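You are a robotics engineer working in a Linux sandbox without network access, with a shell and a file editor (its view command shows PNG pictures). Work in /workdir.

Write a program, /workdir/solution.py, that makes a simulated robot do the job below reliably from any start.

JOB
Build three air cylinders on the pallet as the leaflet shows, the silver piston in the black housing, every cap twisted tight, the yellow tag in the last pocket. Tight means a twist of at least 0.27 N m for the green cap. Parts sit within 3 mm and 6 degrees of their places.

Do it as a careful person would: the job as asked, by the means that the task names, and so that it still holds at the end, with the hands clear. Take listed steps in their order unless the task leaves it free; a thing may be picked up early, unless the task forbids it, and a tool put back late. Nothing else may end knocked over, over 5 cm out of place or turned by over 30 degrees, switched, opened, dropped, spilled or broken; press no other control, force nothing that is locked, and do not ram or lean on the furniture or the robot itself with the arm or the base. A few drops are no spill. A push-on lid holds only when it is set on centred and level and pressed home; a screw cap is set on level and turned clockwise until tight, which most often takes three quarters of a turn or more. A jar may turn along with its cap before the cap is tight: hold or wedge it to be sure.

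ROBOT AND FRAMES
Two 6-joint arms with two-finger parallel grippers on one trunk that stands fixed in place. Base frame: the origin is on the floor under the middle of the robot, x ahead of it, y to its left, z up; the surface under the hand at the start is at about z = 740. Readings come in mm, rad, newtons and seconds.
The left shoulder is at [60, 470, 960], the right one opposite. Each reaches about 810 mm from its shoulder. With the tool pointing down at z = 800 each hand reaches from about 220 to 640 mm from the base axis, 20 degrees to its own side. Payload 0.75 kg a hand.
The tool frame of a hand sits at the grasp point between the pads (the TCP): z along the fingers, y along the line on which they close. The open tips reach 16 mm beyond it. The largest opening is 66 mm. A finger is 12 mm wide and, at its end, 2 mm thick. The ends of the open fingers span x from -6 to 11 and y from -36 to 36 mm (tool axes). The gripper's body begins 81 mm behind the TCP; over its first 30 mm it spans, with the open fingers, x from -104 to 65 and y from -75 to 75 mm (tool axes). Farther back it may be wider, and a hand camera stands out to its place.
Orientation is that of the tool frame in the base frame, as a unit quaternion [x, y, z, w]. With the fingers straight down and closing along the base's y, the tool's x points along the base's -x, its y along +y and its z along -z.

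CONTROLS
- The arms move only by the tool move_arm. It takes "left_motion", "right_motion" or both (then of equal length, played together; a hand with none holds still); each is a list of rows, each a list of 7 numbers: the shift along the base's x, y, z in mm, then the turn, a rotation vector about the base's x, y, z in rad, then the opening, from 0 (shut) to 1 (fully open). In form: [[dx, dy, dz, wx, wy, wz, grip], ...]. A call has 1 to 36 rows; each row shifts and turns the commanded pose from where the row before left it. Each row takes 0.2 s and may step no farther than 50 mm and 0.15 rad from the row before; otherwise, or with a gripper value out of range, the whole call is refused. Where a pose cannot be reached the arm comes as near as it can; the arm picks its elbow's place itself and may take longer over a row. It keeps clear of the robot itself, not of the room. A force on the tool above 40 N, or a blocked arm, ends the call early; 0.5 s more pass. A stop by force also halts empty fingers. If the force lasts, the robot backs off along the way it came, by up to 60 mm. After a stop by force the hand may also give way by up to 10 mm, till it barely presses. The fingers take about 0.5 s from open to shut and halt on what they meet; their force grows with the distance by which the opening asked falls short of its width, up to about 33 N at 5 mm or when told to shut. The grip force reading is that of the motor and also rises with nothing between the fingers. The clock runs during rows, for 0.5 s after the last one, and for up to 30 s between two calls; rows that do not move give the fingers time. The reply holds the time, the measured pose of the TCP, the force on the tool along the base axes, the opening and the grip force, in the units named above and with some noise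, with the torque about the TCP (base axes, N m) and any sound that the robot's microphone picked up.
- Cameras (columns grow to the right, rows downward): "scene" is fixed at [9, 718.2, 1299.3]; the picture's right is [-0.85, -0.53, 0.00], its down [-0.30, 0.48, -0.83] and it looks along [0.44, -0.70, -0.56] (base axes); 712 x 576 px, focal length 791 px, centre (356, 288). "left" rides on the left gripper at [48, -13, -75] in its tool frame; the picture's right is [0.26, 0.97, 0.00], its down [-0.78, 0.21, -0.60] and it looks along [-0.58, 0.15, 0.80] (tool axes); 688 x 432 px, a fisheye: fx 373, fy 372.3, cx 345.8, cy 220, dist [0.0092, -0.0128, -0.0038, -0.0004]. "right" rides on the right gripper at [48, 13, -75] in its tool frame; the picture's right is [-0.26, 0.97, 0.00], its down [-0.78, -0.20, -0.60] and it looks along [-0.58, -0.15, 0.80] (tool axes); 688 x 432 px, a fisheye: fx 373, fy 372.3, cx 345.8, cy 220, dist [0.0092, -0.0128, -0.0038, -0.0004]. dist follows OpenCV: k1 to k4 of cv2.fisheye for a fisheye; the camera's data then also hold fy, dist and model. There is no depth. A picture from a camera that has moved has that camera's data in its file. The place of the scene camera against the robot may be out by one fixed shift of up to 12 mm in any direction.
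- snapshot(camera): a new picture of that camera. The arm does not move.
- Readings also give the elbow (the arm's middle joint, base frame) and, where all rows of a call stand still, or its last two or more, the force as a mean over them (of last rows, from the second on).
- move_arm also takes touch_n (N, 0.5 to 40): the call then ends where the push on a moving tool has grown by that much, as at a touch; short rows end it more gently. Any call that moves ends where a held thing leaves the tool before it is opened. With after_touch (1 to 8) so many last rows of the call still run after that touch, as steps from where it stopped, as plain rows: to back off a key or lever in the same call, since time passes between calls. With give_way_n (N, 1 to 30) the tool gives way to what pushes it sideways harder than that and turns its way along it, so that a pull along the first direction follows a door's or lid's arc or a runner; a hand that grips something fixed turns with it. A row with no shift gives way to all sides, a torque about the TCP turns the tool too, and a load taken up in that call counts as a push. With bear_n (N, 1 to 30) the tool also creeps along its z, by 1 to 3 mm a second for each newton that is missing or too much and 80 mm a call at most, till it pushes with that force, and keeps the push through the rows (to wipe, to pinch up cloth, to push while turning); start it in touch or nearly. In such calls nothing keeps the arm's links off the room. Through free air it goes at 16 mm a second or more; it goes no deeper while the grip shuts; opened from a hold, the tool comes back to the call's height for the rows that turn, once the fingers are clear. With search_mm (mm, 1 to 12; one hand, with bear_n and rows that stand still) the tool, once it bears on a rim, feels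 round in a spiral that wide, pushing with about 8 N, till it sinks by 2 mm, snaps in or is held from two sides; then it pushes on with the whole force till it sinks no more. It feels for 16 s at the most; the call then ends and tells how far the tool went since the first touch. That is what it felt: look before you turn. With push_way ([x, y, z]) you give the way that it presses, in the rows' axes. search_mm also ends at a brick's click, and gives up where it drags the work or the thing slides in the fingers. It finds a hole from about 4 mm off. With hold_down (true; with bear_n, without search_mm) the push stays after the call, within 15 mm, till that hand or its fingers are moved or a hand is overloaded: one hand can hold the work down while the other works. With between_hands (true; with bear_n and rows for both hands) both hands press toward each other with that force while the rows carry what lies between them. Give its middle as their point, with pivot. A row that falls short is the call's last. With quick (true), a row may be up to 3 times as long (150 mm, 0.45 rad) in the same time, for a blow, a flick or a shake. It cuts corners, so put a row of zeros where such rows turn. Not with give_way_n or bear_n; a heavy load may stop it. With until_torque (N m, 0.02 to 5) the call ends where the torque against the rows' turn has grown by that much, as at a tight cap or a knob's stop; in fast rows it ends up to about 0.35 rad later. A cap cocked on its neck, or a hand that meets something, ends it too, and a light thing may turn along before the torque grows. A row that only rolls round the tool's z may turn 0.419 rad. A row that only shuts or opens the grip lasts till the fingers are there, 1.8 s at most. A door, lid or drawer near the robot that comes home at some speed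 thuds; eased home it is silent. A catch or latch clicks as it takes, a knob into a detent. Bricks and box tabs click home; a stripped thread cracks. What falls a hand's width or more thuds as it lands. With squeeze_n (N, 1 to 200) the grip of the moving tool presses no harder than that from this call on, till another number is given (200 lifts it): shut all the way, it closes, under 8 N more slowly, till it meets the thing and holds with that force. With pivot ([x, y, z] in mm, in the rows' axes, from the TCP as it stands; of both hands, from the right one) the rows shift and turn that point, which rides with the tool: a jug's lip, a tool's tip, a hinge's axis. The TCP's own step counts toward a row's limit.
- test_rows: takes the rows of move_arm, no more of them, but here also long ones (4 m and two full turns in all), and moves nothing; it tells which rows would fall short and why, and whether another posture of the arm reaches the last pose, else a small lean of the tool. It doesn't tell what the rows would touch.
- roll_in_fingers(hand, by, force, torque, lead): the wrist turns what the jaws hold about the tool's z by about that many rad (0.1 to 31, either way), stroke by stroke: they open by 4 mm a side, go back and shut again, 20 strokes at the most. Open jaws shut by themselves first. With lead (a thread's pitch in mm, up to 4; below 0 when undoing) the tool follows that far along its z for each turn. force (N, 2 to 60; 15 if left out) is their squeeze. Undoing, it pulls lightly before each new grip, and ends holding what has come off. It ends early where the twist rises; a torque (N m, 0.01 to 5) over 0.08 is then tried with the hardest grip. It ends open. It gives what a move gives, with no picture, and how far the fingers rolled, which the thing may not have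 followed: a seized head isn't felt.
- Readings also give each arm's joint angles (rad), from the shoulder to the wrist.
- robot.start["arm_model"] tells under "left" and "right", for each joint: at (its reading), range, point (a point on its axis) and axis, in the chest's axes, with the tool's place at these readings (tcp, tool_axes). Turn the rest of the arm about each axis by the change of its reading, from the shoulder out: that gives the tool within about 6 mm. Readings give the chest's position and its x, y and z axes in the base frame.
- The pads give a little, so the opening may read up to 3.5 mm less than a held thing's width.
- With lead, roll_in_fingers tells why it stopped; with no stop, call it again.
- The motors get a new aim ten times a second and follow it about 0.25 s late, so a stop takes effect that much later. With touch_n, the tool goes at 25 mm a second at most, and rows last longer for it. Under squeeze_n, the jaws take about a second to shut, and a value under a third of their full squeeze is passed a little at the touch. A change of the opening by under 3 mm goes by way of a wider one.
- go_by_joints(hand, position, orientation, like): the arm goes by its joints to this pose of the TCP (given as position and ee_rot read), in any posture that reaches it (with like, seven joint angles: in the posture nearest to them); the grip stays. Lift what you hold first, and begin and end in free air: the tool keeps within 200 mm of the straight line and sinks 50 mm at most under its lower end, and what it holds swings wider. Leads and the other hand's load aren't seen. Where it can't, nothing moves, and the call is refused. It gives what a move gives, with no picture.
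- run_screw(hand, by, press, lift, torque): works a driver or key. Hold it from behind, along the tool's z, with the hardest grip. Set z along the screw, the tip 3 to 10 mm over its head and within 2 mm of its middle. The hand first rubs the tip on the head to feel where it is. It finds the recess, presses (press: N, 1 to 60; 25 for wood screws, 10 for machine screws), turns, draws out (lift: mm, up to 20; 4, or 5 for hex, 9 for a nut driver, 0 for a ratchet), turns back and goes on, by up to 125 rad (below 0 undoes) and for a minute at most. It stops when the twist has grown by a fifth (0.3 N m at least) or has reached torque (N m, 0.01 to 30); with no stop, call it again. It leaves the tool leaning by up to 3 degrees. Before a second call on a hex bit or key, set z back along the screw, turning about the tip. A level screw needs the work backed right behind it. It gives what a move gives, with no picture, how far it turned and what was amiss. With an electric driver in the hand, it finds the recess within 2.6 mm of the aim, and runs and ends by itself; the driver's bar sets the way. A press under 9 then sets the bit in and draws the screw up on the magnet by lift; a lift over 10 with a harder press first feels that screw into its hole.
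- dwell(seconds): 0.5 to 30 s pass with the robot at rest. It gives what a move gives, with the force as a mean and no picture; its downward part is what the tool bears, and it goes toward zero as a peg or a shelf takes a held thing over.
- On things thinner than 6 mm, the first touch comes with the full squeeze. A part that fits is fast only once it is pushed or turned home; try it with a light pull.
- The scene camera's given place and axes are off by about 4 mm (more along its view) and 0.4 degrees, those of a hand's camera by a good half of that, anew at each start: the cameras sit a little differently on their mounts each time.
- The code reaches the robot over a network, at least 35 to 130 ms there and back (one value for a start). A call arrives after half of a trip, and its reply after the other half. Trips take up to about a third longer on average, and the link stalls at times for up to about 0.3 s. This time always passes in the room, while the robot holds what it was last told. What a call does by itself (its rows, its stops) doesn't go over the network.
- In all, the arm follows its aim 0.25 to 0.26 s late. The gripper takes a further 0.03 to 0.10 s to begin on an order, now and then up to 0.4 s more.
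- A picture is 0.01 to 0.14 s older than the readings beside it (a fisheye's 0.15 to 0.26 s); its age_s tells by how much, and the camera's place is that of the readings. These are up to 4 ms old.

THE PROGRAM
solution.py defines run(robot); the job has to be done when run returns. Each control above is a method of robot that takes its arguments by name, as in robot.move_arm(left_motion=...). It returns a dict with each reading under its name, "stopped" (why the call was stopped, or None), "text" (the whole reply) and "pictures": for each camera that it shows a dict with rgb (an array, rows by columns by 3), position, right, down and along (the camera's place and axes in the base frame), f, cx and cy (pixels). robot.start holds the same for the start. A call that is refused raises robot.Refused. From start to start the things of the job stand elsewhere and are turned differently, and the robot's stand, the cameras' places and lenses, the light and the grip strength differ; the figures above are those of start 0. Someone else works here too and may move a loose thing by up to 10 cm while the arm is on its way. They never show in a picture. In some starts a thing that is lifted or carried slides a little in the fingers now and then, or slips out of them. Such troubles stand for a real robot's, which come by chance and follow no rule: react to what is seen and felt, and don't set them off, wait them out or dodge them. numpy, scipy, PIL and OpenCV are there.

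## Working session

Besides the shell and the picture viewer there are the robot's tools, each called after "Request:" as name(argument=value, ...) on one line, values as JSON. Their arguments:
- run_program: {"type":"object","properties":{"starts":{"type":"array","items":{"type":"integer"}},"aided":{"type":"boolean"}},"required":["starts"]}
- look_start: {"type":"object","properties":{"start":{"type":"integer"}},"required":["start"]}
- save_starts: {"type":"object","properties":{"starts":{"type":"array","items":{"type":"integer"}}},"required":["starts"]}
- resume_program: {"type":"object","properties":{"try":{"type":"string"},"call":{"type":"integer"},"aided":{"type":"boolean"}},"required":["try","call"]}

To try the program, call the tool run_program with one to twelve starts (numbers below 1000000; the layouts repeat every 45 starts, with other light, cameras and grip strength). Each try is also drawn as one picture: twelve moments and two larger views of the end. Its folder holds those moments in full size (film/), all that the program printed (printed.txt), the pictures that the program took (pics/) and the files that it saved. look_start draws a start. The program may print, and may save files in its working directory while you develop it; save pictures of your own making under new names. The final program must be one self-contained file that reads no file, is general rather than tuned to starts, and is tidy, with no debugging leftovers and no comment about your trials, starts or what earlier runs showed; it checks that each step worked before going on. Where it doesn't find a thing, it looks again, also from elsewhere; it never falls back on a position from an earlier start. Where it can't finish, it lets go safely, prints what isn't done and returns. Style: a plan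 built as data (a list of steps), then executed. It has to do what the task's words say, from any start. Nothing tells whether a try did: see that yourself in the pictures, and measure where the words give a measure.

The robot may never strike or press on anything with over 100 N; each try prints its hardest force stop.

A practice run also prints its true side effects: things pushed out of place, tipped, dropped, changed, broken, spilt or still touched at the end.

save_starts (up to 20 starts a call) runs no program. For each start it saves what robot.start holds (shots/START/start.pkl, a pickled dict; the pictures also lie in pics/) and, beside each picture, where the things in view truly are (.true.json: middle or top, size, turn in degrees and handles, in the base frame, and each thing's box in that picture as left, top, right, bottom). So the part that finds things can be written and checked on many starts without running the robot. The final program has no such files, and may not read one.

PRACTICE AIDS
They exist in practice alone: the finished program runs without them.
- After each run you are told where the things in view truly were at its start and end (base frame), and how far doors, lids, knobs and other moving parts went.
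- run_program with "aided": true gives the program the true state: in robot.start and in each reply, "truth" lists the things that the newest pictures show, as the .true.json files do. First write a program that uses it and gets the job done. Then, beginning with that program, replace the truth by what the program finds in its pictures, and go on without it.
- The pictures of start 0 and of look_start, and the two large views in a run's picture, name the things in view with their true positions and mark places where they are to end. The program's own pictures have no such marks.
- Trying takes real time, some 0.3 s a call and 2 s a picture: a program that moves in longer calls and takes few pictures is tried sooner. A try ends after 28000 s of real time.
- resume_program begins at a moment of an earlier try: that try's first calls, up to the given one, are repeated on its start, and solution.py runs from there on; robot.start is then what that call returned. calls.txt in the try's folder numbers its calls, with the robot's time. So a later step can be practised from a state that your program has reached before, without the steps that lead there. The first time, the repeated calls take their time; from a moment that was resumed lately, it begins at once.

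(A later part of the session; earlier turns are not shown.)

```bash
cd /workdir; cat src/d_pallet.py src/e_parts.py
```

```text
# ---------------------------------------------------------------------------- the pallet

TABLE, PALLET_TOP, POCKET_DEPTH = 740.0, 775.0, 4.0
POCKET_RADIUS, POCKET_X, POCKET_Y = 20.68, 59.42, 35.03
LABEL_Y, LABEL_HALF = -47.95, (25.1, 6.6)

# The leaflet's pockets, as seen from the pallet's label.
POCKETS = {"back left": (-POCKET_X, POCKET_Y), "back right": (POCKET_X, POCKET_Y),
           "front right": (POCKET_X, -POCKET_Y), "front left": (-POCKET_X, -POCKET_Y)}


def pallet_outline(pockets, label=True):
    x, y = LABEL_HALF
    edges = [circle(POCKET_RADIUS, 0, LIGHT, POCKETS[name], 40) for name in pockets]
    for side in (1, -1) if label else ():
        edges.append(line([-x, LABEL_Y + side * y, 0.7], [x, LABEL_Y + side * y, 0.7], [0, -side, 0], LIGHT, 14))
        edges.append(line([side * x, LABEL_Y - y, 0.7], [side * x, LABEL_Y + y, 0.7], [-side, 0, 0], LIGHT, 5))
    return np.concatenate(edges)


class Calibration:
    """A Kalman filter that learns both arms' errors and the pallet's pose from views of the pallet.

    An arm has lasting errors in its joints and seat, and passing ones that change with its posture.
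    """

    LASTING = np.r_[np.array([1.0, 0.6, 0.6, 2.5, 1.0, 4.0]) * DEG, 2.0, 2.0, 3.0, [0.3 * DEG] * 3]
    PASSING = np.array([0.05, 0.06, 0.09, 0.15, 0.15, 0.15]) * DEG
    ONE_VIEW = spread(0.15, 0.15, 0.15, 0.001, 0.001, 0.001)

    def __init__(self, arms):
        self.arms = arms
        self.slots = {arm.name: 3 + 18 * k + np.arange(18) for k, arm in enumerate(arms)}
        self.joints = {arm.name: arm.joints for arm in arms}
        self.state = np.zeros(39)
        self.covariance = spread(1, 1, 1, *self.LASTING, *self.PASSING, *self.LASTING, *self.PASSING)

    @property
    def pallet(self):
        return pose([*self.state[:2], PALLET_TOP], rot_z(self.state[2]))

    def set_pallet(self, frame, shift, swing):
        self.state[:3] = frame[0, 3], frame[1, 3], yaw_of(frame)
        self.covariance[:3], self.covariance[:, :3] = 0, 0
        self.loosen_pallet(shift, swing)

    def loosen_pallet(self, shift, swing):
        self.covariance[:3, :3] += spread(shift, shift, swing)

    def errors(self, arm, state):
        own = state[self.slots[arm.name]]
        return np.r_[own[:6] + own[12:], own[6:12]]

    def follow(self, view):
        """Lets the passing errors fade by how far the joints have gone since the arm's last view."""
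        arm = view.arm
        slots = self.slots[arm.name][12:]
        kept = np.ones(39)
        kept[slots] = np.exp(-abs(view.joints - self.joints[arm.name]) / 0.6)
        self.joints[arm.name] = view.joints
        self.state *= kept
        self.covariance *= np.outer(kept, kept)
        self.covariance[slots, slots] += self.PASSING ** 2 * (1 - kept[slots] ** 2)
        arm.errors = self.errors(arm, self.state)
        arm.place(view)

    def forget_passing(self, views):
        """Places these views anew by the lasting errors alone."""
        for arm in self.arms:
            slots = self.slots[arm.name][12:]
            self.state[slots], self.covariance[slots], self.covariance[:, slots] = 0, 0, 0
            self.covariance[slots, slots] = self.PASSING ** 2
            arm.errors = self.errors(arm, self.state)
        for view in views:
            view.arm.place(view)

    def seen_pallet(self, view, state):
        """Where the pallet would show in the view if this state were the true one."""
        truly = view.arm.correction(view.joints, self.errors(view.arm, state))
        return view.arm.correction(view.joints) @ inverse(truly) @ pose([*state[:2], PALLET_TOP], rot_z(state[2]))

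    def doubt(self, view):
        """How the pallet's pose in the view depends on the state, and how uncertain it is."""
        slopes = np.stack([twist_between(self.pallet, self.seen_pallet(view, self.state + 1e-5 * axis)) / 1e-5
                           for axis in np.eye(39)], 1)
        lever = np.eye(6)
        lever[:3, 3:] = np.cross(np.eye(3), self.pallet[:3, 3] - view.read[:3, 3]).T
        return slopes, slopes @ self.covariance @ slopes.T + lever @ self.ONE_VIEW @ lever.T

    def learn(self, view, outline, start=None, least=30):
        """Fits the pallet in the view and takes the result in. Returns the fit, or None if it is poor."""
        slopes, doubt = self.doubt(view)
        blur = np.sqrt(np.trace(doubt[:3, :3])) * view.pixels_per_mm(self.pallet[:3, 3])
        reaches = [reach for reach in (14, 9, 6) if reach < 4 * blur and (start is None or reach < 10)] + [4, 3, 2.5]
        fit = fit_outline([view], lambda eye: outline, self.pallet, doubt, reaches, start=start)
        if fit.matched < least or fit.share < 0.5:
            return None
        gain = self.covariance @ slopes.T @ np.linalg.inv(doubt)
        state = self.state
        for _ in range(3):
            state = self.state + gain @ (twist_between(self.seen_pallet(view, state), fit.frame)
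                                         + slopes @ (state - self.state))
        self.state = state
        self.covariance -= gain @ (doubt - fit.covariance) @ gain.T
        for arm in self.arms:
            arm.errors = self.errors(arm, self.state)
        view.arm.place(view)
        return fit

    def follow_pallet(self, expected, seen):
        """Shifts and turns the pallet toward a pocket that is seen off its place. The arms' errors stay as they are."""
        miss, lever = (seen - expected)[:2], expected[:2] - self.state[:2]
        if norm(miss) > 2.5:
            self.loosen_pallet(norm(miss) / 2, norm(miss) / 150)
        slopes = np.c_[np.eye(2), [-lever[1], lever[0]]]
        own, noise = self.covariance[:3, :3], spread(1.5, 1.5)
        gain = own @ slopes.T @ np.linalg.inv(slopes @ own @ slopes.T + noise)
        kept = np.eye(39)
        kept[:3, :3] -= gain @ slopes
        self.state[:3] += gain @ miss
        self.covariance = kept @ self.covariance @ kept.T
        self.covariance[:3, :3] += gain @ noise @ gain.T


# The table as a map, with a cell every 1.5 mm.
CELL, MAP_CORNER = 1.5, np.array([150.0, -420.0])
MAP = MAP_CORNER + CELL * np.stack(np.meshgrid(np.arange(380), np.arange(620), indexing="ij"), -1)


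def mapped(view, image, height):
    """The view's image laid on the map at this height, and the cells that it shows from near enough."""
    places = np.dstack([MAP, np.zeros(MAP.shape[:2]) + height])
    pixels = view.project(places)
    return sample(image, pixels), view.shows(pixels) & (norm(places - view.eye) < 2 * (view.eye[2] - height) + 40)


def pocket_map(view):
    """For each cell, from 0 to 1: how much it looks like the middle of a pocket, a ring round a plain floor."""
    grey, shown = mapped(view, np.log(view.colour.mean(2) + 0.05), PALLET_TOP)
    slope = np.dstack(np.gradient(grey)) * shown[..., None]
    around = CELL * np.stack(np.mgrid[-16:17, -16:17], -1)
    ring, floor = np.exp(-(norm(around) - POCKET_RADIUS) ** 2), 1.0 * (norm(around) < 14)
    rough = cv2.filter2D(norm(slope), -1, floor / floor.sum())
    slope /= (norm(slope) + 0.02)[..., None]
    rim = sum(cv2.filter2D(slope[..., k], -1, unit(around)[..., k] * ring / ring.sum()) for k in (0, 1))
    return np.clip(rim / 0.3 - 1, 0, 1) * np.clip(2 - rough / 0.02, 0, 1)


def spot_pallet(views, blur, expected=None):
    """How many pockets fit the views at best, and the pallet's pose for that, up to half a turn."""
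    pockets = 0
    for view in views:
        away = CELL * np.minimum(cv2.distanceTransform(np.uint8(pocket_map(view) < 0.3), cv2.DIST_L2, 5), 50)
        pockets = pockets + np.exp(-(away / blur) ** 2)
    pockets = np.sqrt(pockets)
    yaws, scales, near = np.arange(0, 180, 3) * DEG, [1.0], True
    if expected is not None:
        yaws, scales = yaw_of(expected) + np.arange(-14, 15, 2) * DEG, np.arange(0.91, 1.1, 0.03)
        near = norm(MAP - expected[:2, 3]) < 50
    best = 0.0, None
    for yaw, scale in itertools.product(yaws, scales):
        steps = np.round(np.array(list(POCKETS.values())) @ rot_z(yaw)[:2, :2].T * scale / CELL).astype(int)
        score = near * sum(np.roll(pockets, -step, (0, 1)) for step in steps)
        if score.max() > best[0]:
            seen = np.r_[MAP[score == score.max()][0], PALLET_TOP]
            best = score.max(), pose(views[0].eye + (seen - views[0].eye) / scale, rot_z(yaw))
    return best


def print_on_label(views, pallet):
    """How strongly the views are patterned where this pose puts the pallet's label."""
    patch = np.mgrid[-22:22.1, LABEL_Y - 5:LABEL_Y + 5.1, 0.7:1].reshape(3, -1).T
    contrasts = []
    for view in views:
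        pixels = view.project(carry(pallet, patch))
        if view.shows(pixels).mean() > 0.7:
            grey = sample(view.colour, pixels[view.shows(pixels)]).mean(1)
            contrasts.append(grey.std() / grey.mean())
    return np.median(contrasts) if contrasts else 0.1

# ---------------------------------------------------------------------------- the parts
# A part's frame has its origin in the middle of its foot and its z along its axis.

RADIUS, HOUSING_HEIGHT, TUBE_HEIGHT, CAP_HEIGHT, CAP_PLATE = 19.9, 25.0, 23.0, 8.0, 3.6
CYLINDER_HEIGHT, THIRD = 28.8, 120 * DEG
PROUD = 4.0  # how much higher a cap stands on the housing's rim than in its seat
ON_SIDE, UPTURNED, OVERHANG = 90 * DEG, 180 * DEG, 16 * DEG
CLEAR_MARKS = 0.3
COIL_RADIUS, COIL_PITCH, WIRE_RADIUS = 6.75, 3.9, 0.62
REDDISH, GREENISH = Colour(red=(0.6, 9)), Colour(red=(-9, -0.22), blue=(-9, -0.1))
YELLOWISH, BRONZED = Colour(red=(-0.1, 0.35), blue=(-9, -0.6)), Colour(red=(0.08, 0.9), blue=(-1.6, -0.06))
BLACK, GREY = Colour(red=(-0.45, 0.2), light=(0, 0.33)), Colour((-0.28, 0.05), (-0.08, 0.26), (0.3, 9))
TEAL = Colour((-0.7, -0.3), (0.04, 0.35), (0.3, 0.8))


def housing_outline(eye, bore, shine, contrast):
    """The rim's inner edge, the tube's top and, if it stands out, the silhouette."""
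    edges = [circle(16.9, HOUSING_HEIGHT, shine), circle(12.35, TUBE_HEIGHT, -shine, count=36),
             circle(bore, TUBE_HEIGHT, shine, count=36)] if eye[2] > HOUSING_HEIGHT + 0.4 * norm(eye[:2]) else []
    return np.concatenate(edges + [drum(eye, RADIUS, 0, HOUSING_HEIGHT, contrast, 60 if contrast.any() else 30)])


def piston_outline(eye, radius, contrast):
    """The silhouette; on a piston that hardly stands out, also the seal, the rod's end and its hole."""
    head, rod = drum(eye, radius, 0, 3, contrast, 30), drum(eye, 3.6, 3, 21, contrast, 16)
    if contrast.any():
        return np.concatenate([head[~crosses(eye, head, 4.1, 3, 21)], rod[~crosses(eye, rod, radius + 0.5, 0, 3)]])
    if eye[2] < 3:
        rod = rod[~crosses(eye, rod, radius + 0.5, 0, 3)]
    else:
        head = head[~crosses(eye, head, 4.1, 3, 21)]
    seal = np.concatenate([circle(radius, 0.8, LIGHT, count=70), circle(radius, 2.2, LIGHT, count=70)])
    faces = seal[:, 2] @ unit(eye) > 0.45
    seal[:, 2] = np.sign(seal[:, 0, 2:] - 1.5) * UP
    return np.concatenate([head, rod, seal[faces]] + [circle(1.5, 21, LIGHT, count=24)] * int(unit(eye)[2] > 0.5))


@functools.lru_cache(None)
def spring_wire():
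    """Points of the wire, and its direction there: four turns between two closed ends."""
    turns = np.linspace(-1, 5, 270)
    wire = np.stack([COIL_RADIUS * np.cos(2 * np.pi * turns), COIL_RADIUS * np.sin(2 * np.pi * turns),
                     0.7 + COIL_PITCH * np.clip(turns, 0, 4)], 1)
    return wire, unit(np.gradient(wire, axis=0))


def spring_outline(eye):
    """The edges of the wire where no other turn covers them, or the silhouette from where it is too fine to see."""
    if norm(eye) > 195:
        return drum(eye, 7.2, 0.5, 16.5, -BRONZE, 30)
    whole = spring_wire()[0]
    wire, along = (rows[::2] for rows in spring_wire())
    across = unit(np.cross(along, eye - wire))
    edges = np.concatenate([np.stack([wire + WIRE_RADIUS * side * across, along, side * across, 0 * wire - BRONZE], 1)
                            for side in (1, -1)])
    nearest = (unit(edges[:, 0] + 0.5 * edges[:, 2] - eye) @ unit(whole - eye).T).max(1)
    return edges[np.arccos(np.minimum(nearest, 1)) * norm(eye - whole.mean(0)) > WIRE_RADIUS + 0.35]


def cap_outline(eye, top=CAP_HEIGHT):
    return drum(eye, RADIUS - 0.1, top - CAP_PLATE, top, -GREEN, 72)


def cylinder_outline(eye):
    """The cap's silhouette, or that of the whole if it is seen from the side."""
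    if eye[2] > HOUSING_HEIGHT + 0.4 * norm(eye[:2]):
        return cap_outline(eye, CYLINDER_HEIGHT)
    return drum(eye, RADIUS, 0, CYLINDER_HEIGHT, ANY, 60)


def tag_outline(eye):
    rings = [circle(radius + 0.65 * side, 18, side * YELLOW, count=24) for radius in (9.7, 13.7) for side in (1, -1)]
    return np.concatenate([drum(eye, RADIUS, 0, 18, -YELLOW, 60)] + rings * int(eye[2] > 40))


def ring(radius, height, count=16):
    return circle(radius, height, ANY, count=count)[:, 0]


@dataclass(frozen=True, eq=False)
class Kind:
    """A kind of part."""
    name: str
    colour: Colour
    skin: np.ndarray  # points at which it shows that colour
    outline: callable
    profile: tuple  # radius and height of the rims on which it can rest
    grip_depth: float  # how far under its top the tips take it
    mouth: float = 0.0  # how high over the pallet its foot is as it enters its place,
    seat: float = -POCKET_DEPTH  # and once it is in
    drop: float = 0.0  # how far above its seat the fingers have to let it go
    tilts: tuple = (0.0,)  # at which it may be found,
    fallen: tuple = ()  # and further ones after a fall
    reversible: bool = False  # it may stand on either end
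    rights_itself: float = 30 * DEG  # from up to this tilt
    lying_grips: tuple = ()  # how it is taken unless it stands: how far from its foot, how wide and how far askew
    phases: int = 1  # in how many turns about its axis it looks different
    least_score: float = 0.4
    crown: np.ndarray = None  # the points that still show once it is inside a housing

    @property
    def height(self):
        return self.profile[-1][1]

    @property
    def radius(self):
        return max(radius for radius, _ in self.profile)

    @property
    def width(self):
        return 2 * self.profile[-1][0]

    @property
    def rims(self):
        return np.concatenate([ring(radius, height) for radius, height in self.profile])

    def middle(self, frame):
        return carry(frame, UP * self.height / 2)

    def depth_under(self, axes):
        """How far the part reaches below its origin when it is turned this way."""
        return max(radius * norm(axes[2, :2]) - height * axes[2, 2] for radius, height in self.profile)

    def resting(self, axes, place, level):
        """The part's frame when it rests on the level with its middle over the place."""
        return pose([*(place[:2] - axes[:2, 2] * self.height / 2), level + self.depth_under(axes)], axes)

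    def off_upright(self, axes):
        return min(tilt_of(axes), np.pi - tilt_of(axes)) if self.reversible else tilt_of(axes)

    def settled(self, frame, level):
        """The frame in which the part comes to rest when it is let go in this one and tips over its lowest point."""
        if self.reversible and tilt_of(frame) > ON_SIDE:
            frame = frame @ pose(UP * self.height, rot_y(np.pi))
        tips = min((tilt - tilt_of(frame) for tilt in self.tilts + self.fallen), key=abs)
        tipping = turn(tips * unit(np.cross(UP, frame[:3, 2])))
        pivot = min(carry(frame, self.rims), key=lambda point: point[2])
        return self.resting(tipping @ frame[:3, :3], pivot + tipping @ (self.middle(frame) - pivot), level)

    @property
    def spins(self):
        return [rot_z(2 * np.pi * k / self.phases) for k in range(self.phases)]

    def postures(self, place, level, tilts, spins=None):
        """The frames in which it may rest there at these tilts. A piston's rod may also hang over an edge."""
        frames, headings = [], np.arange(0, 180 if self.reversible else 360, 15) * DEG
        for tilt, spin in itertools.product(tilts, self.spins[:spins]):
            for heading in headings if 0 < tilt < UPTURNED else [0]:
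                frames.append(self.resting(rot_z(heading) @ rot_y(tilt) @ spin, place, level))
                if ON_SIDE < tilt < UPTURNED:
                    frames.append(frames[-1] @ pose([0, 0, 0], rot_y(OVERHANG)))
        return frames


def housing(name, colour, bore, shine, contrast):
    outline = functools.partial(housing_outline, bore=bore, shine=shine, contrast=contrast)
    return Kind(name, colour, ring(18.4, 24), outline, ((RADIUS, 0), (RADIUS, HOUSING_HEIGHT)), grip_depth=11,
                fallen=(ON_SIDE, UPTURNED), lying_grips=((14, 2 * RADIUS, 0),))


def piston(name, colour, radius, contrast, least_score):
    outline = functools.partial(piston_outline, radius=radius, contrast=contrast)
    return Kind(name, colour, np.r_[ring(radius - 2, 3, 8), ring(1, 10, 4), ring(1, 16, 4)], outline,
                ((radius, 0), (radius, 3), (3.6, 21)), grip_depth=7, mouth=19, seat=-1, drop=10,
                tilts=(0, ON_SIDE + np.arctan2(radius - 3.6, 18)), least_score=least_score, crown=ring(2.4, 21),
                lying_grips=((13.5, 7.2, 0), (1.5, 2 * radius, 0), (10.5, 21.5, 90 * DEG)))


RED_HOUSING = housing("red housing", REDDISH, 10.5, np.array([1.0, 0, 0]), -RED)
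BLACK_HOUSING = housing("black housing", BLACK, 8.5, LIGHT, LIGHT)
SILVER_HOUSING = housing("silver housing", GREY, 10.5, LIGHT, ANY)
BLACK_PISTON = piston("black piston", BLACK, 9.5, LIGHT, least_score=0.4)
SILVER_PISTON = piston("silver piston", GREY, 7.5, ANY, least_score=0.22)
SPRING = Kind("spring", BRONZED, spring_wire()[0][::9], spring_outline, ((7.5, 0), (7.5, 17)), grip_depth=6,
              mouth=20, seat=2.5, drop=10, tilts=(0, ON_SIDE), reversible=True, rights_itself=21 * DEG,
              lying_grips=((8.5, 15, 0), (8.5, 17, 90 * DEG)), phases=6, least_score=0.1, crown=ring(COIL_RADIUS, 16.4))
CAP = Kind("green cap", GREENISH, ring(9, CAP_HEIGHT), cap_outline,
           ((16.4, 0), (RADIUS, CAP_HEIGHT - CAP_PLATE), (RADIUS, CAP_HEIGHT)), grip_depth=3.8, mouth=21, seat=16.8,
           fallen=(UPTURNED,), rights_itself=82 * DEG, lying_grips=((6.5, 2 * RADIUS, 0),))
TAG = Kind("yellow tag", YELLOWISH, ring(17, 18), tag_outline, ((RADIUS, 0), (RADIUS, 18)), grip_depth=8,
           fallen=(ON_SIDE,), lying_grips=((12, 2 * RADIUS, 0),), least_score=0.25)
CYLINDER = Kind("cylinder", GREENISH, np.r_[ring(9, CYLINDER_HEIGHT, 8), ring(17, CYLINDER_HEIGHT - 1.5)],
                cylinder_outline, ((RADIUS, 0), (RADIUS, CYLINDER_HEIGHT)), grip_depth=19,
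                fallen=(ON_SIDE,), rights_itself=42 * DEG, lying_grips=((15, 2 * RADIUS, 0),))
POCKET = Kind("pocket", Colour(), ring(10, 0), lambda eye: circle(POCKET_RADIUS, 0, LIGHT, count=80),
              ((POCKET_RADIUS, 0),), grip_depth=0, seat=0)


@dataclass(eq=False)
class Part:
    kind: Kind
    frame: np.ndarray
    level: float
    score: float = 1.0

    @property
    def middle(self):
        return self.kind.middle(self.frame)

    @property
    def upright(self):
        return tilt_of(self.frame) < 30 * DEG

    @property
    def believed(self):
        return self.score > self.kind.least_score


def refit(view, kind, frame, shift, lift, tilt, reaches=(4, 3, 2.5)):
    """Fits the part's outline near this frame, from which it may be off by about so much."""
    covariance, axis = spread(shift, shift, lift, tilt, tilt, 0.12 * norm(frame[:2, 2]) + 0.001), frame[:3, 2]
    covariance[3:, 3:] += np.outer(axis, axis) * 0.4 ** 2 * (kind.phases > 1)
    return fit_outline([view], kind.outline, frame, covariance, reaches)


def turn_of_marks(view, frame, radius, height, half_width):
    """The yaw, up to a third of a turn, of three light marks on this circle of the frame, and how clear they are."""
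    angles = np.arange(360) * DEG
    centre = carry(frame, UP * height)
    level = np.stack([np.cos(angles), np.sin(angles), -(frame[0, 2] * np.cos(angles) + frame[1, 2] * np.sin(angles))], 1)
    pixels = view.project(centre + radius * level)
    light, shown = np.log(sample(view.colour, pixels)[:, 0] + 0.05), 1.0 * view.shows(pixels)

    def mean_about(half):
        total, count = (ndimage.uniform_filter1d(row, 2 * half + 1, mode="wrap") for row in (light * shown, shown))
        return total / np.maximum(count, 1e-3)

    clear = (shown * (mean_about(half_width) - mean_about(3 * half_width))).reshape(3, 120).sum(0)
    return angles[np.argmax(clear)], clear.max()


def cap_marks(view, frame):
    return turn_of_marks(view, frame, 15, CAP_HEIGHT, 4)


def bronze_outside_bore(view, frame):
    """Whether a spring shows over the tube of the housing in this frame, as one that is not down does."""
    pixels = view.project(carry(frame, np.concatenate([ring(radius, TUBE_HEIGHT, 60) for radius in (11.5, 12.5, 13.5)])))
    return np.sum(BRONZED.covers(sample(view.colour, pixels)) & view.shows(pixels)) > 8


def best_frame(views, kind, frames, reach):
    """Of these frames, each shifted by up to reach mm, the one that the views bear out best, and its score."""
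    step = max(reach / 16, 1.2 / max(view.pixels_per_mm(frames[0][:3, 3]) for view in views))
    ticks = step * np.arange(-np.ceil(reach / step), np.ceil(reach / step) + 1)
    shifts = np.array([(x, y, 0) for x in ticks for y in ticks])
    best = -1.0, frames[0]
    for frame in frames:
        total, weight = 0, 0.3
        for view in views:
            scores, share = outline_scores(view, kind.outline, frame, shifts)
            skin = carry(frame, kind.skin)
            pixels = view.project(skin[view.sees(skin)]) + view.drift(frame[:3, 3], shifts)
            if pixels.size:
                scores *= np.minimum(kind.colour.covers(sample(view.colour, pixels)).mean(1) / 0.8, 1)
            if len(views) > 1:
                scores = cv2.blur(cv2.dilate(scores.reshape(len(ticks), -1), np.ones((4, 4))), (2, 2)).ravel()
            total, weight = total + scores * share ** 2, weight + share ** 2
        if total.max() / weight > best[0]:
            best = total.max() / weight, shifted(frame, shifts[np.argmax(total)])
    return best


def locate(view, kind, frame, reach, lift, tilt, heights=(0,)):
    """Seeks the part within reach of this frame, at these heights over it. Returns its score and its fit."""
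    frames = [shifted(frame, height * UP) @ pose([0, 0, 0], spin) for height in heights for spin in kind.spins]
    score, found = best_frame([view], kind, frames, reach)
    return score, refit(view, kind, found if score > 0.1 else frame, 1.0, lift, tilt, (6, 4, 3, 2.5))


def locate_capped(view, frame, reach):
    """The cylinder's frame, shifted to where the view shows the middle of its cap, which may be proud and cocked."""
    foot = UP * (CYLINDER_HEIGHT - CAP_HEIGHT)
    score, fit = locate(view, CAP, frame @ pose(foot), reach, 2.0, 0.08, (0, PROUD / 2, PROUD))
    dev.log('  capped %.2f' % score, fit.matched, fit.shown, twist_between(frame @ pose(foot), fit.frame) * [1, 1, 1, 57, 57, 57], dev.theta(fit.frame[:3, 3]))  #DBG
    plate = UP * (CAP_HEIGHT - CAP_PLATE / 2)
    return replace(fit, frame=shifted(frame, carry(fit.frame, plate) - carry(frame, foot + plate)))
```

```bash
cd /workdir; cat src/f_room.py src/g_survey.py src/h_bench.py
```

```text
# ---------------------------------------------------------------------------- room to move

def box_corners(x, y, z):
    return np.array(list(itertools.product(x, y, z)), float)


def along_edges(corners, step):
    """Points along the edges of the convex body with these corners."""
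    edges = {tuple(sorted(pair)) for face in ConvexHull(corners).simplices for pair in itertools.combinations(face, 2)}
    return np.concatenate([np.linspace(corners[a], corners[b], int(2 + norm(corners[a] - corners[b]) / step))
                           for a, b in edges])


@functools.lru_cache(None)
def hand_points(side, opening):
    """Points on the fingers, their seats, the rail, the motor, both cameras and the wrist, in the tool's frame."""
    seat = box_corners((-20, 20), (0, 28), (-78, -58))
    fingers = [along_edges(body, step) for part, step in ((FINGER_BODY, 4), (FINGER_ROOT, 10), (seat, 16))
               for body in on_both_fingers(part, opening)]
    rail = np.r_[box_corners((-18, 18), (-75, 75), (-101, -78)), box_corners((-33, 33), (-30, 30), (-101, -78))]
    bodies = [rail, box_corners((-60, 15), (-16, 16), (-137, -100)), box_corners((-110, -58), (-25, 25), (-142, -100)),
              box_corners((30, 65), (-24 * side, -2 * side), (-96, -73)), box_corners((-35, 35), (-35, 35), (-230, -140))]
    return np.unique(np.concatenate(fingers + [along_edges(body, 16) for body in bodies]).round(1), axis=0)


@dataclass
class Block:
    """Something that stands in the way: an upright box with rounded corners, or a cylinder."""
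    centre: np.ndarray
    top: float
    radius: float = 0.0
    half: tuple = (0.0, 0.0)
    yaw: float = 0.0

    @property
    def row(self):
        return [*self.centre[:2], *self.half, self.yaw, self.radius, self.top]

    def aside(self, points):
        """How far each point lies beside it."""
        return beside(points, *self.row[:-1])


def beside(points, x, y, half_x, half_y, yaw, radius):
    local = (points[..., 0] - x + 1j * (points[..., 1] - y)) * np.exp(-1j * yaw)
    along, across = abs(local.real) - half_x, abs(local.imag) - half_y
    return np.hypot(np.maximum(along, 0), np.maximum(across, 0)) + np.minimum(np.maximum(along, across), 0) - radius


def distances(points, blocks):
    """The distance of each point from each of the blocks, which are given as rows."""
    aside, above = beside(points[:, None], *blocks.T[:-1]), points[:, 2:] - blocks[:, -1]
    return np.hypot(np.maximum(aside, 0), np.maximum(above, 0)) + np.minimum(np.maximum(aside, above), 0)

# ---------------------------------------------------------------------------- making out the bench

LEAFLET_LEAN, LEAFLET_LENGTH, LEAFLET_TOP = 26.8 * DEG, 297.0, 1010.0
PALLET_HALF, PALLET_CORNER = (79.0, 51.5), 7.0
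RUNNERS_HALF, RUNNERS_TOP = (67.0, 64.0), 759.0  # the black strips along the pallet's long sides
HOLDER_TOP, PEG_TOP = 754.0, 761.0
TRUNK = Block(np.zeros(2), 850.0, half=(170.0, 400.0))


def find_leaflet(views, pallet):
    """The frame of the leaflet's board, x across it and y up it: the plane on which its print looks alike in all views."""
    prints = []
    for view in views:
        grey = np.log(view.colour.mean(2) + 0.05)
        detail = cv2.GaussianBlur(grey, (0, 0), 3) - cv2.GaussianBlur(grey, (0, 0), 9)
        prints.append(np.tanh(detail / 0.1) * cv2.erode(np.uint8(view.free), np.ones((21, 21))))
    board = np.mgrid[-240:241:8, 20:170:8, 0:1].reshape(3, -1).T

    def frame(distance, yaw):
        return pose([pallet[0, 3] + distance, pallet[1, 3], TABLE],
                    rot_z(yaw) @ rot_y(LEAFLET_LEAN - np.pi / 2) @ rot_z(-np.pi / 2))

    def likeness(guess):
        pixels = [view.project(carry(frame(*guess), board)) for view in views]
        seen = np.array([sample(image, at) * view.shows(at) for view, image, at in zip(views, prints, pixels)])
        return np.sum(seen.sum(0) ** 2 - (seen ** 2).sum(0))

    distance, yaw = max(itertools.product(np.arange(60, 300, 8), np.arange(-20, 21, 4) * DEG), key=likeness)
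    return frame(*max(itertools.product(distance + np.arange(-6, 7, 2), yaw + np.arange(-3, 4) * DEG), key=likeness))


def colour_map(views, colours, height):
    """For each cell, the share of the views in which it has one of these colours."""
    votes, count = 0, 0
    for view in views:
        covered, shown = mapped(view, np.float32(sum(colour.covers(view.colour) for colour in colours) > 0), height)
        votes, count = votes + covered * shown, count + shown
    return votes / np.maximum(count, 1)


def disc(radius):
    return cv2.getStructuringElement(cv2.MORPH_ELLIPSE, (int(2 * radius / CELL) | 1,) * 2)


def find_holders(views):
    """The teal holders."""
    teal = cv2.morphologyEx(np.uint8(colour_map(views, [TEAL, GREENISH], HOLDER_TOP) > 0.45), cv2.MORPH_CLOSE, disc(18))
    teal = cv2.morphologyEx(teal, cv2.MORPH_OPEN, disc(12))
    holders = []
    for contour in cv2.findContours(teal, cv2.RETR_EXTERNAL, cv2.CHAIN_APPROX_NONE)[0]:
        centre, size, angle = cv2.minAreaRect(np.float32(MAP[contour[:, 0, 1], contour[:, 0, 0]]))
        if 35 < min(size) < 80 and max(size) > 90:
            holders.append(Block(np.array(centre), HOLDER_TOP, half=np.array(size) / 2, yaw=angle * DEG))
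    return holders


def find_cloth(views):
    """Blocks that cover any red thing that is larger than a housing."""
    red = cv2.morphologyEx(np.uint8(colour_map(views, [REDDISH], 770) > 0.4), cv2.MORPH_CLOSE, disc(8))
    red = cv2.morphologyEx(red, cv2.MORPH_OPEN, disc(32))
    inward = CELL * cv2.distanceTransform(red, cv2.DIST_L2, 5)[::20, ::20]
    return [Block(place, TABLE + min(80, 40 + depth), 22) for place, depth in zip(MAP[::20, ::20][inward > 0], inward[inward > 0])]


def likely_places(views, kind, heights, allowed, count):
    """Places on the map where edges of all directions meet the kind's colour, the likeliest first."""
    blur = (0, 0), (0.5 * kind.radius + 2) / CELL
    total, weight = 0, 0.5
    for view in views:
        colours, shown = mapped(view, view.colour, heights + kind.height / 2)
        slope = np.dstack(np.gradient(np.log(colours[..., 2 if kind is SPRING else 1] + 0.05)))
        slope = slope / (norm(slope) + 0.04)[..., None] * cv2.erode(np.uint8(shown), np.ones((3, 3)))[..., None]
        slope = slope[..., 0] + 1j * slope[..., 1]
        edges, straight = cv2.GaussianBlur(abs(slope) ** 2, *blur), slope ** 2
        knots = edges - np.hypot(cv2.GaussianBlur(straight.real, *blur), cv2.GaussianBlur(straight.imag, *blur))
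        total = total + knots * cv2.GaussianBlur(np.float32(kind.colour.covers(colours) & shown), *blur)
        weight = weight + cv2.GaussianBlur(np.float32(shown), *blur) ** 2
    cue = allowed * total / weight
    peaks = (cue == cv2.dilate(cue, disc(kind.radius))) & (cue > max(0.02, 0.12 * cue.max()))
    return MAP[peaks][np.argsort(-cue[peaks])][:count]


# Where each hand takes the pictures of a survey: x, y to its own side, heading to its own side and lean in degrees.
SURVEY = {"left": [(250, 280, -15, -10), (380, 280, -5, -10), (500, 220, -45, -5), (400, 100, -10, -10), (250, 110, 5, -10)],
          "right": [(250, 210, -15, -10), (380, 210, -5, -10), (500, 150, -45, -5), (400, 40, -10, -10), (250, 50, 5, -10)]}
SURVEY_HEIGHT, TRAVEL_HEIGHT, LOOKOUT_HEIGHT = 940.0, 838.0, 812.0


class Bench:
    """The robot's two arms and all that is known about the things in front of it."""

    def __init__(self, robot, kinds):
        self.arms = [Arm(robot, "right"), Arm(robot, "left")]
        self.arms[0].other, self.arms[1].other = self.arms[::-1]
        self.calibration = Calibration(self.arms)
        self.wanted = list(kinds)
        self.loose, self.holders, self.cloth = [], [], []
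        self.filled = {pocket: [] for pocket in POCKETS}
        self.ledges = {pocket: (0.0, 0.0) for pocket in POCKETS}  # how clearly they were seen, and their yaw on the pallet
        self.leaflet = self.area = None
        self.parked, self.tight, self.misses, self.failures = set(), set(), [], []

    # ---- what is where

    def note_fitted(self, kind, pocket):
        self.wanted.remove(kind)
        self.filled[pocket].append(kind)
        self.loose = [part for part in self.loose if part.kind in self.wanted]

    def note_lifted(self, pocket):
        """From now on, what is in the pocket counts as one loose cylinder."""
        self.filled[pocket], self.ledges[pocket] = [], (0.0, 0.0)
        self.wanted.append(CYLINDER)
        self.loose.append(Part(CYLINDER, pose(self.pocket(pocket) + CYLINDER.seat * UP), PALLET_TOP + CYLINDER.seat))

    def note_apart(self, kinds):
        """Looks for these parts in place of the loose cylinder."""
        self.wanted = [kind for kind in self.wanted if kind is not CYLINDER] + kinds
        self.loose = [part for part in self.loose if part.kind in self.wanted]
        self.look_again(kinds)

    # ---- room

    @property
    def pallet(self):
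        return self.calibration.pallet

    @property
    def pallet_block(self):
        return Block(self.pallet[:3, 3], PALLET_TOP, PALLET_CORNER, PALLET_HALF, yaw_of(self.pallet))

    def pocket(self, name):
        return carry(self.pallet, [*POCKETS[name], 0])

    def gaps(self, pocket):
        """The yaw of the gaps between the ledges of the housing in this pocket, up to a third of a turn."""
        return yaw_of(self.pallet) + self.ledges[pocket][1] + THIRD / 2

    def top_in(self, pocket):
        return PALLET_TOP + max([kind.seat + kind.height for kind in self.filled[pocket]], default=0)

    def blocks(self, but=()):
        """All that is in the way, but for these parts and for what stands in these pockets."""
        runners = replace(self.pallet_block, top=RUNNERS_TOP, radius=0.0, half=RUNNERS_HALF)
        blocks = [TRUNK, self.pallet_block, runners, *self.holders, *self.cloth]
        blocks += [Block(holder.centre, PEG_TOP, 4, np.where(holder.half > 40, holder.half - 15, 0), holder.yaw)
                   for holder in self.holders]
        blocks += [Block(self.pocket(name), self.top_in(name), RADIUS) for name in POCKETS
                   if self.filled[name] and name not in but]
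        for part in self.loose:
            if part not in but:
                size = part.kind.radius if part.upright else np.hypot(part.kind.radius, part.kind.height / 2)
                blocks.append(Block(part.middle, 2 * part.middle[2] - part.level + 4 * (not part.upright), size + 1))
        return np.array([block.row for block in blocks])

    def clearance(self, arm, tool, opening, blocks):
        """How near the hand comes to anything, less an allowance that grows toward its wrist."""
        local = hand_points(arm.side, round(opening))
        points, behind = carry(tool, local), TIP[2] - local[:, 2]
        room = np.maximum((points - self.leaflet[:3, 3]) @ self.leaflet[:3, 2], points[:, 2] - LEAFLET_TOP) - 4
        room = np.where(behind > 35, np.minimum(room, points[:, 2] - TABLE), room)
        near = blocks[distances(points[::8], blocks).min(0) < 50]
        if len(near):
            low = points[:, 2] < near[:, -1].max() + 15
            room[low] = np.minimum(room[low], distances(points[low], near).min(1))
        return np.min(room - np.minimum(0.05 * behind, 5))

    def free_spots(self, part, count=9):
        """Places on the bare table, well apart, at which this part can be set down."""
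        cells = MAP[::6, ::6].reshape(-1, 2)
        room = beside(cells[:, None], *self.blocks([part]).T[:-1]).min(1)
        room = np.minimum(room, -(cells - self.leaflet[:2, 3]) @ unit(self.leaflet[:2, 1]) - 15) - part.kind.radius
        room[(cells @ self.area[:, :2].T + self.area[:, 2]).max(1) > 0] = 0
        liking = np.where(room > 12, np.minimum(room, 50) - 0.04 * norm(cells - [350, 0]), -np.inf)
        spots = []
        while len(spots) < count and liking.max() > -np.inf:
            spots.append(np.r_[cells[np.argmax(liking)], TABLE])
            liking[norm(cells - spots[-1][:2]) < 55] = -np.inf
        return spots

    # ---- getting about

    def travel(self, arm, goal, rest=1, alone=True):
        """Takes the hand up, over everything and down to the goal, once the other hand is out of the way."""
        if alone:
            self.park(arm.other)
        self.parked.discard(arm)
        for height, bow in ((0, 0), (30, 30), (70, 70)):
            up, across, down = arm.route(goal, TRAVEL_HEIGHT + height, bow)
            if self.leaflet is None or all(self.clearance(arm, arm.forward(joints), 66, np.array([TRUNK.row])) > 4 for joints in across):
                break
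        path = [arm.backward(arm.read)]
        for joints in up + across + down:
            if abs(joints - path[-1]).max() > 1e-4:
                path.append(joints)
        if path[1:]:
            arm.follow(path[1:], rest)

    @property
    def working(self):
        return min(self.arms, key=lambda arm: arm in self.parked)

    def park(self, arm):
        if arm not in self.parked:
            self.travel(arm, pose([270, 400 * arm.side, 1000], tool_axes(-15 * DEG * arm.side, 0)), rest=0, alone=False)
            self.parked.add(arm)

    # ---- looking

    def look(self, arm):
        view = arm.look()
        self.calibration.follow(view)
        view.screens = self.holders + [self.pallet_block]
        return view

    def see_pallet(self, view, least=30):
        """Corrects the pallet's pose and the arm's errors by what the view shows of the pallet."""
        bare = copy.copy(view)
        bare.screens = []
        for name in POCKETS:
            if self.filled[name]:
                bare.hide(self.pocket(name) + np.r_[ring(RADIUS, 0), ring(RADIUS, self.top_in(name) - PALLET_TOP)], 3)
        fit = self.calibration.learn(bare, pallet_outline([name for name in POCKETS if not self.filled[name]]), least=least)
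        view.camera = bare.camera
        return fit

    def see_pocket(self, view, pocket):
        """The middle of the pocket, or that of the housing in it, at the level of the pallet's top."""
        self.calibration.loosen_pallet(0.5, 0.3 * DEG)
        dev.keep('pocket', view, pocket=pocket, pallet=self.pallet, filled={k: [x.name for x in v] for k, v in self.filled.items()})  #DBG
        seen = self.see_pallet(view)
        kind = (self.filled[pocket] + [POCKET])[0]
        score, fit = locate(view, kind, pose(self.pocket(pocket) + kind.seat * UP), 4 if seen and kind is POCKET else 12,
                            0.4 if seen else 1.0, 0.003)
        middle = fit.frame[:3, 3] - kind.seat * UP
        dev.log('  pocket', seen and (seen.matched, seen.shown), '%.2f' % score, fit.matched, fit.shown, middle - self.pocket(pocket), self.calibration.state[:3] * [1, 1, 57.3])  #DBG
        if fit.matched < 20 or fit.share < 0.3:
            if seen and kind is POCKET:
                return self.pocket(pocket)
            raise Setback(f"the {pocket} pocket is not to be seen")
        self.calibration.follow_pallet(self.pocket(pocket), middle)
        return middle

    def sits(self, view, kind, pocket):
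        """Whether the view shows the part in its place; a cap may still stand proud. Also notes the housing's ledges."""
        bare, outer = copy.copy(view), self.filled[pocket][0] if kind.drop else kind
        bare.hide(self.pocket(pocket) + np.r_[ring(RADIUS, 0), ring(RADIUS, CYLINDER_HEIGHT + PROUD)], 3)
        self.calibration.loosen_pallet(0.5, 0.3 * DEG)
        seen = self.see_pallet(bare)
        view.camera = bare.camera
        expected = pose(self.pocket(pocket) + outer.seat * UP)
        score, fit = locate(view, outer, expected, 10, 1.5, 0.06 if kind is CAP else 0.03, (0, PROUD))
        off, coloured = twist_between(expected, fit.frame), 1.0
        if kind.drop:
            shifts = np.mgrid[-2.5:2.6:0.5, -2.5:2.6:0.5, 0:1].reshape(3, -1).T
            crown = view.project(carry(fit.frame, kind.crown + UP * (kind.seat - outer.seat)))
            coloured = kind.colour.covers(sample(view.colour, crown + view.drift(fit.frame[:3, 3], shifts))).mean(1).max()
        if outer.height == HOUSING_HEIGHT:
            yaw, clear = turn_of_marks(view, fit.frame, 16.3, HOUSING_HEIGHT, 11)
            self.ledges[pocket] = max(self.ledges[pocket], (clear, yaw - yaw_of(self.pallet)))
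        dev.log(dev.n(), ' check', kind.name, seen and (seen.matched, seen.shown), '%.2f' % score, fit.matched, fit.shown, off * [1, 1, 1, 57, 57, 57], '%.2f' % coloured, dev.theta(expected[:3, 3]) if kind in (CAP, CYLINDER) else dev.near(expected[:3, 3], 35))  #DBG
        dev.keep('check', view, kind=kind.name, outer=outer.name, expected=expected, frame=fit.frame)  #DBG
        aside, higher, tilt = (7, PROUD + 2.5, 11 * DEG) if kind is CAP else (10 if kind.drop else 5, 2.2, 3.5 * DEG)
        return (fit.share > 0.4 and norm(off[:2]) < aside and off[2] < higher and norm(off[3:5]) < tilt
                and coloured > 0.7 and not (kind is SPRING and bronze_outside_bore(view, fit.frame)))

    def inspect(self, arm, kind, pocket):
        """Whether the part sits in its place, as the hand sees it from where it is and then from above.

        A spring that leans toward the camera looks seated, so it takes two views to be sure of one.
        """
        needed = 1 + (kind is SPRING) - self.sits(self.look(arm), kind, pocket)
        eye = (arm.tool @ arm.mount)[:3, 3]
        others = [(hand, tool) for hand, tool in self.overheads(self.pocket(pocket) + UP * HOUSING_HEIGHT)
                  if norm((tool @ hand.mount)[:3, 3] - eye) > 35][:3]
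        while 0 < needed <= len(others):
            arm, tool = others.pop(0)
            self.travel(arm, tool)
            needed -= self.sits(self.look(arm), kind, pocket)
        return needed == 0

    def overheads(self, target):
        """Hands with poses from which their cameras look steeply down on the target, the easiest first."""
        above, options, blocks = np.r_[target[:2], max(target[2] + 35, LOOKOUT_HEIGHT)], [], self.blocks()
        for arm, swing in itertools.product(self.arms, (0, -40, 40, -80, 80)):
            tools = [pose(above - axes @ (TIP + [-5, 0, 0]), axes)
                     for axes in (tool_axes(arm.bearing(target) + swing * DEG, lean * DEG) for lean in (0, 10, 20, 30))]
            options += [(arm, tool) for tool in sorted(tools, key=arm.strain)
                        if arm.strain(tool) < 25 and self.clearance(arm, tool, 66, blocks) > 2][:1]
        return sorted(options, key=lambda row: row[0].strain(row[1]))

    def vantage(self, view, swing):
        """A pose from which the hand that took this view sees the most of the pallet."""
        arm, probe, centre = view.arm, copy.copy(view), self.pallet[:3, 3]
        points = carry(self.pallet, pallet_outline(POCKETS)[:, 0])
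        heading = arm.bearing(centre) + swing

        def worth(tool):
            probe.camera = tool @ arm.mount
            if tool[0, 3] < 235 or arm.strain(tool) > 8:
                return -1
            return probe.shows(probe.project(points), 25).mean() * (probe.eye - centre)[2] / norm(probe.eye - centre) ** 1.5

        return max((pose([*(centre - back * rot_z(heading)[:, 0])[:2], height], tool_axes(heading, lean * DEG))
                    for back in range(20, 280, 20) for height in (880, 910) for lean in (-10, 0, 10, 20)), key=worth)

    def find_pallet(self, views):
        """Finds the pallet in the views, then looks at it closely with each hand. Returns these further views."""
        score, guess = spot_pallet(views, 18)
        if score < 3:
            raise Setback("the pallet is not to be seen")
        self.calibration.set_pallet(guess, 15, 5 * DEG)
        closer = []
        for arm in self.arms[::-1]:
            for swing in (25, -25, 0, 45):
                self.travel(arm, self.vantage(next(view for view in views if view.arm is arm), swing * DEG))
                view = arm.look()
                self.calibration.follow(view)
                score, start = spot_pallet([view], 4, self.pallet)
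                if score > 1.5 and self.calibration.learn(view, pallet_outline(POCKETS, label=False), start):
                    closer.append(view)
                dev.log('vantage', arm.name, score, len(closer), self.calibration.state[:3])  #DBG
                if sum(view.arm is arm for view in closer) == 2:
                    break
            else:
                raise Setback(f"the {arm.name} hand does not make out the pallet")
        for view in views + closer:
            view.arm.place(view)
        turned = self.pallet @ pose([0, 0, 0], rot_z(np.pi))
        if print_on_label(views + closer, turned) > print_on_label(views + closer, self.pallet):
            self.calibration.state[2] += np.pi
        return closer

    def overviews(self, count):
        """Pictures of the whole table by both hands, from slightly other places for each count."""
        views, offset = [], 22 * rot_z(2.4 * count)[:2, 0] * bool(count)
        for arm in self.arms:
            arm.want_opening(MAX_OPENING)
            for x, y, heading, lean in SURVEY[arm.name]:
                self.travel(arm, pose([x + offset[0], arm.side * y + offset[1], SURVEY_HEIGHT],
                                      tool_axes(arm.side * heading * DEG, lean * DEG)))
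                views.append(arm.look())
        return views

    def settle(self, views, closer=()):
        """Learns from the views what they show of the pallet, and places them all by what is then known."""
        for view in views:
            self.calibration.follow(view)
            self.see_pallet(view, least=40)
        self.calibration.forget_passing([*views, *closer])

    def note_parts(self, views, kinds):
        """Notes anew where the parts of these kinds lie."""
        for view in views:
            view.hide(carry(self.leaflet, box_corners((-320, 320), (0, LEAFLET_LENGTH), (0, 1))), 2)
            view.hide(carry(self.pallet, pallet_outline([])[:, 0] * [1.1, 1, 1]), 4)
            view.screens = self.holders + [self.pallet_block]
        self.loose = [part for part in self.loose if part.kind not in kinds]
        for kind in sorted(set(kinds), key=lambda kind: (-kind.radius, -kind.least_score, kind.name)):
            parts, count = [], self.wanted.count(kind)
            for tilts in (kind.tilts, kind.fallen):
                if tilts and sum(part.believed for part in parts) < count:
                    parts += self.search(views, kind, tilts, count + 5)
            parts.sort(key=lambda part: -part.score)
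            self.loose += [part for k, part in enumerate(parts)
                           if all(norm(part.middle - other.middle) > 1.7 * kind.radius for other in parts[:k])][:count]
        dev.log('loose', *[f'\n  {p.kind.name} {p.middle} tilt {tilt_of(p.frame) / DEG:.0f} {p.score:.2f}' for p in self.loose if p.kind in kinds])  #DBG

    def survey(self, attempt):
        """Makes out the fingers, the pallet, the leaflet, the holders and the parts."""
        views = self.overviews(attempt)
        for arm in self.arms:
            arm.find_fingers([view for view in views if view.arm is arm])
        closer = self.find_pallet(views)
        self.settle(views, closer)
        views += closer
        self.leaflet = find_leaflet(views, self.pallet)
        for view in views:
            view.hide(carry(self.leaflet, box_corners((-320, 320), (0, LEAFLET_LENGTH), (0, 1))), 2)
        self.holders, self.cloth = find_holders(views), find_cloth(views)
        self.note_parts(views, self.wanted)
        self.area = ConvexHull([part.middle[:2] for part in self.loose if part.score > 0.4]
                               + list(carry(self.pallet, ring(100, 0))[:, :2])).equations

    def look_again(self, kinds, missed=None):
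        """Looks over the table for the parts of these kinds, after one has fallen or was not at its place."""
        self.misses.append(missed)
        views = self.overviews(len(self.misses))
        self.calibration.loosen_pallet(1, 0.5 * DEG)
        self.settle(views)
        self.note_parts(views, kinds)

    def levels_at(self, place, kind):
        """The heights on which a part near this place may rest."""
        off_holder = min([holder.aside(place) for holder in self.holders], default=99)
        off_pallet = self.pallet_block.aside(place)
        return ([TABLE] * int(off_holder > -10 and off_pallet > -12) + [PALLET_TOP] * int(off_pallet < 3)
                + [PEG_TOP if kind is CAP else HOLDER_TOP] * int(off_holder < 4))

    def search(self, views, kind, tilts, count):
        """The parts of this kind that the views show at these tilts, where no other thing is known to be.

        What has been missed at a close look counts for less.
        """
        heights, allowed = np.full(MAP.shape[:2], TABLE), (MAP - self.leaflet[:2, 3]) @ self.leaflet[:2, 1] < 0
        for block in self.holders + [self.pallet_block]:
            heights[block.aside(MAP) < 0] = block.top
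        taken = [Block(self.pocket(name), 0, RADIUS + 4) for name in POCKETS if self.filled[name]]
        taken += [Block(part.middle, 0, part.kind.radius + 3) for part in self.loose
                  if part.kind is not kind and part.score > 0.4]
        allowed &= TRUNK.aside(MAP) > 8
        for block in taken:
            allowed &= block.aside(MAP) > 0
        found = []
        for place in likely_places(views, kind, heights, allowed, count):
            levels = self.levels_at(place, kind)
            spot = np.r_[place, levels[0] + kind.height / 2]
            near = sorted((view for view in views if view.shows(view.project(spot), 8)
                           and norm(spot - view.eye) < 2 * (view.eye - spot)[2]), key=lambda view: norm(spot - view.eye))[:4]
            if near:
                part = max((Part(kind, frame, level, score) for level in levels for score, frame in [best_frame(
                    near, kind, kind.postures(place, level, tilts, spins=1), 4 if kind is SPRING else 11)]),
                    key=lambda part: part.score)
                if part.believed and all(block.aside(part.middle) > 0 for block in taken):
                    part.score *= 0.6 ** sum(miss.kind is kind and norm(miss.middle - part.middle) < 12
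                                             for miss in self.misses if miss)
                    found.append(part)
        return found
```

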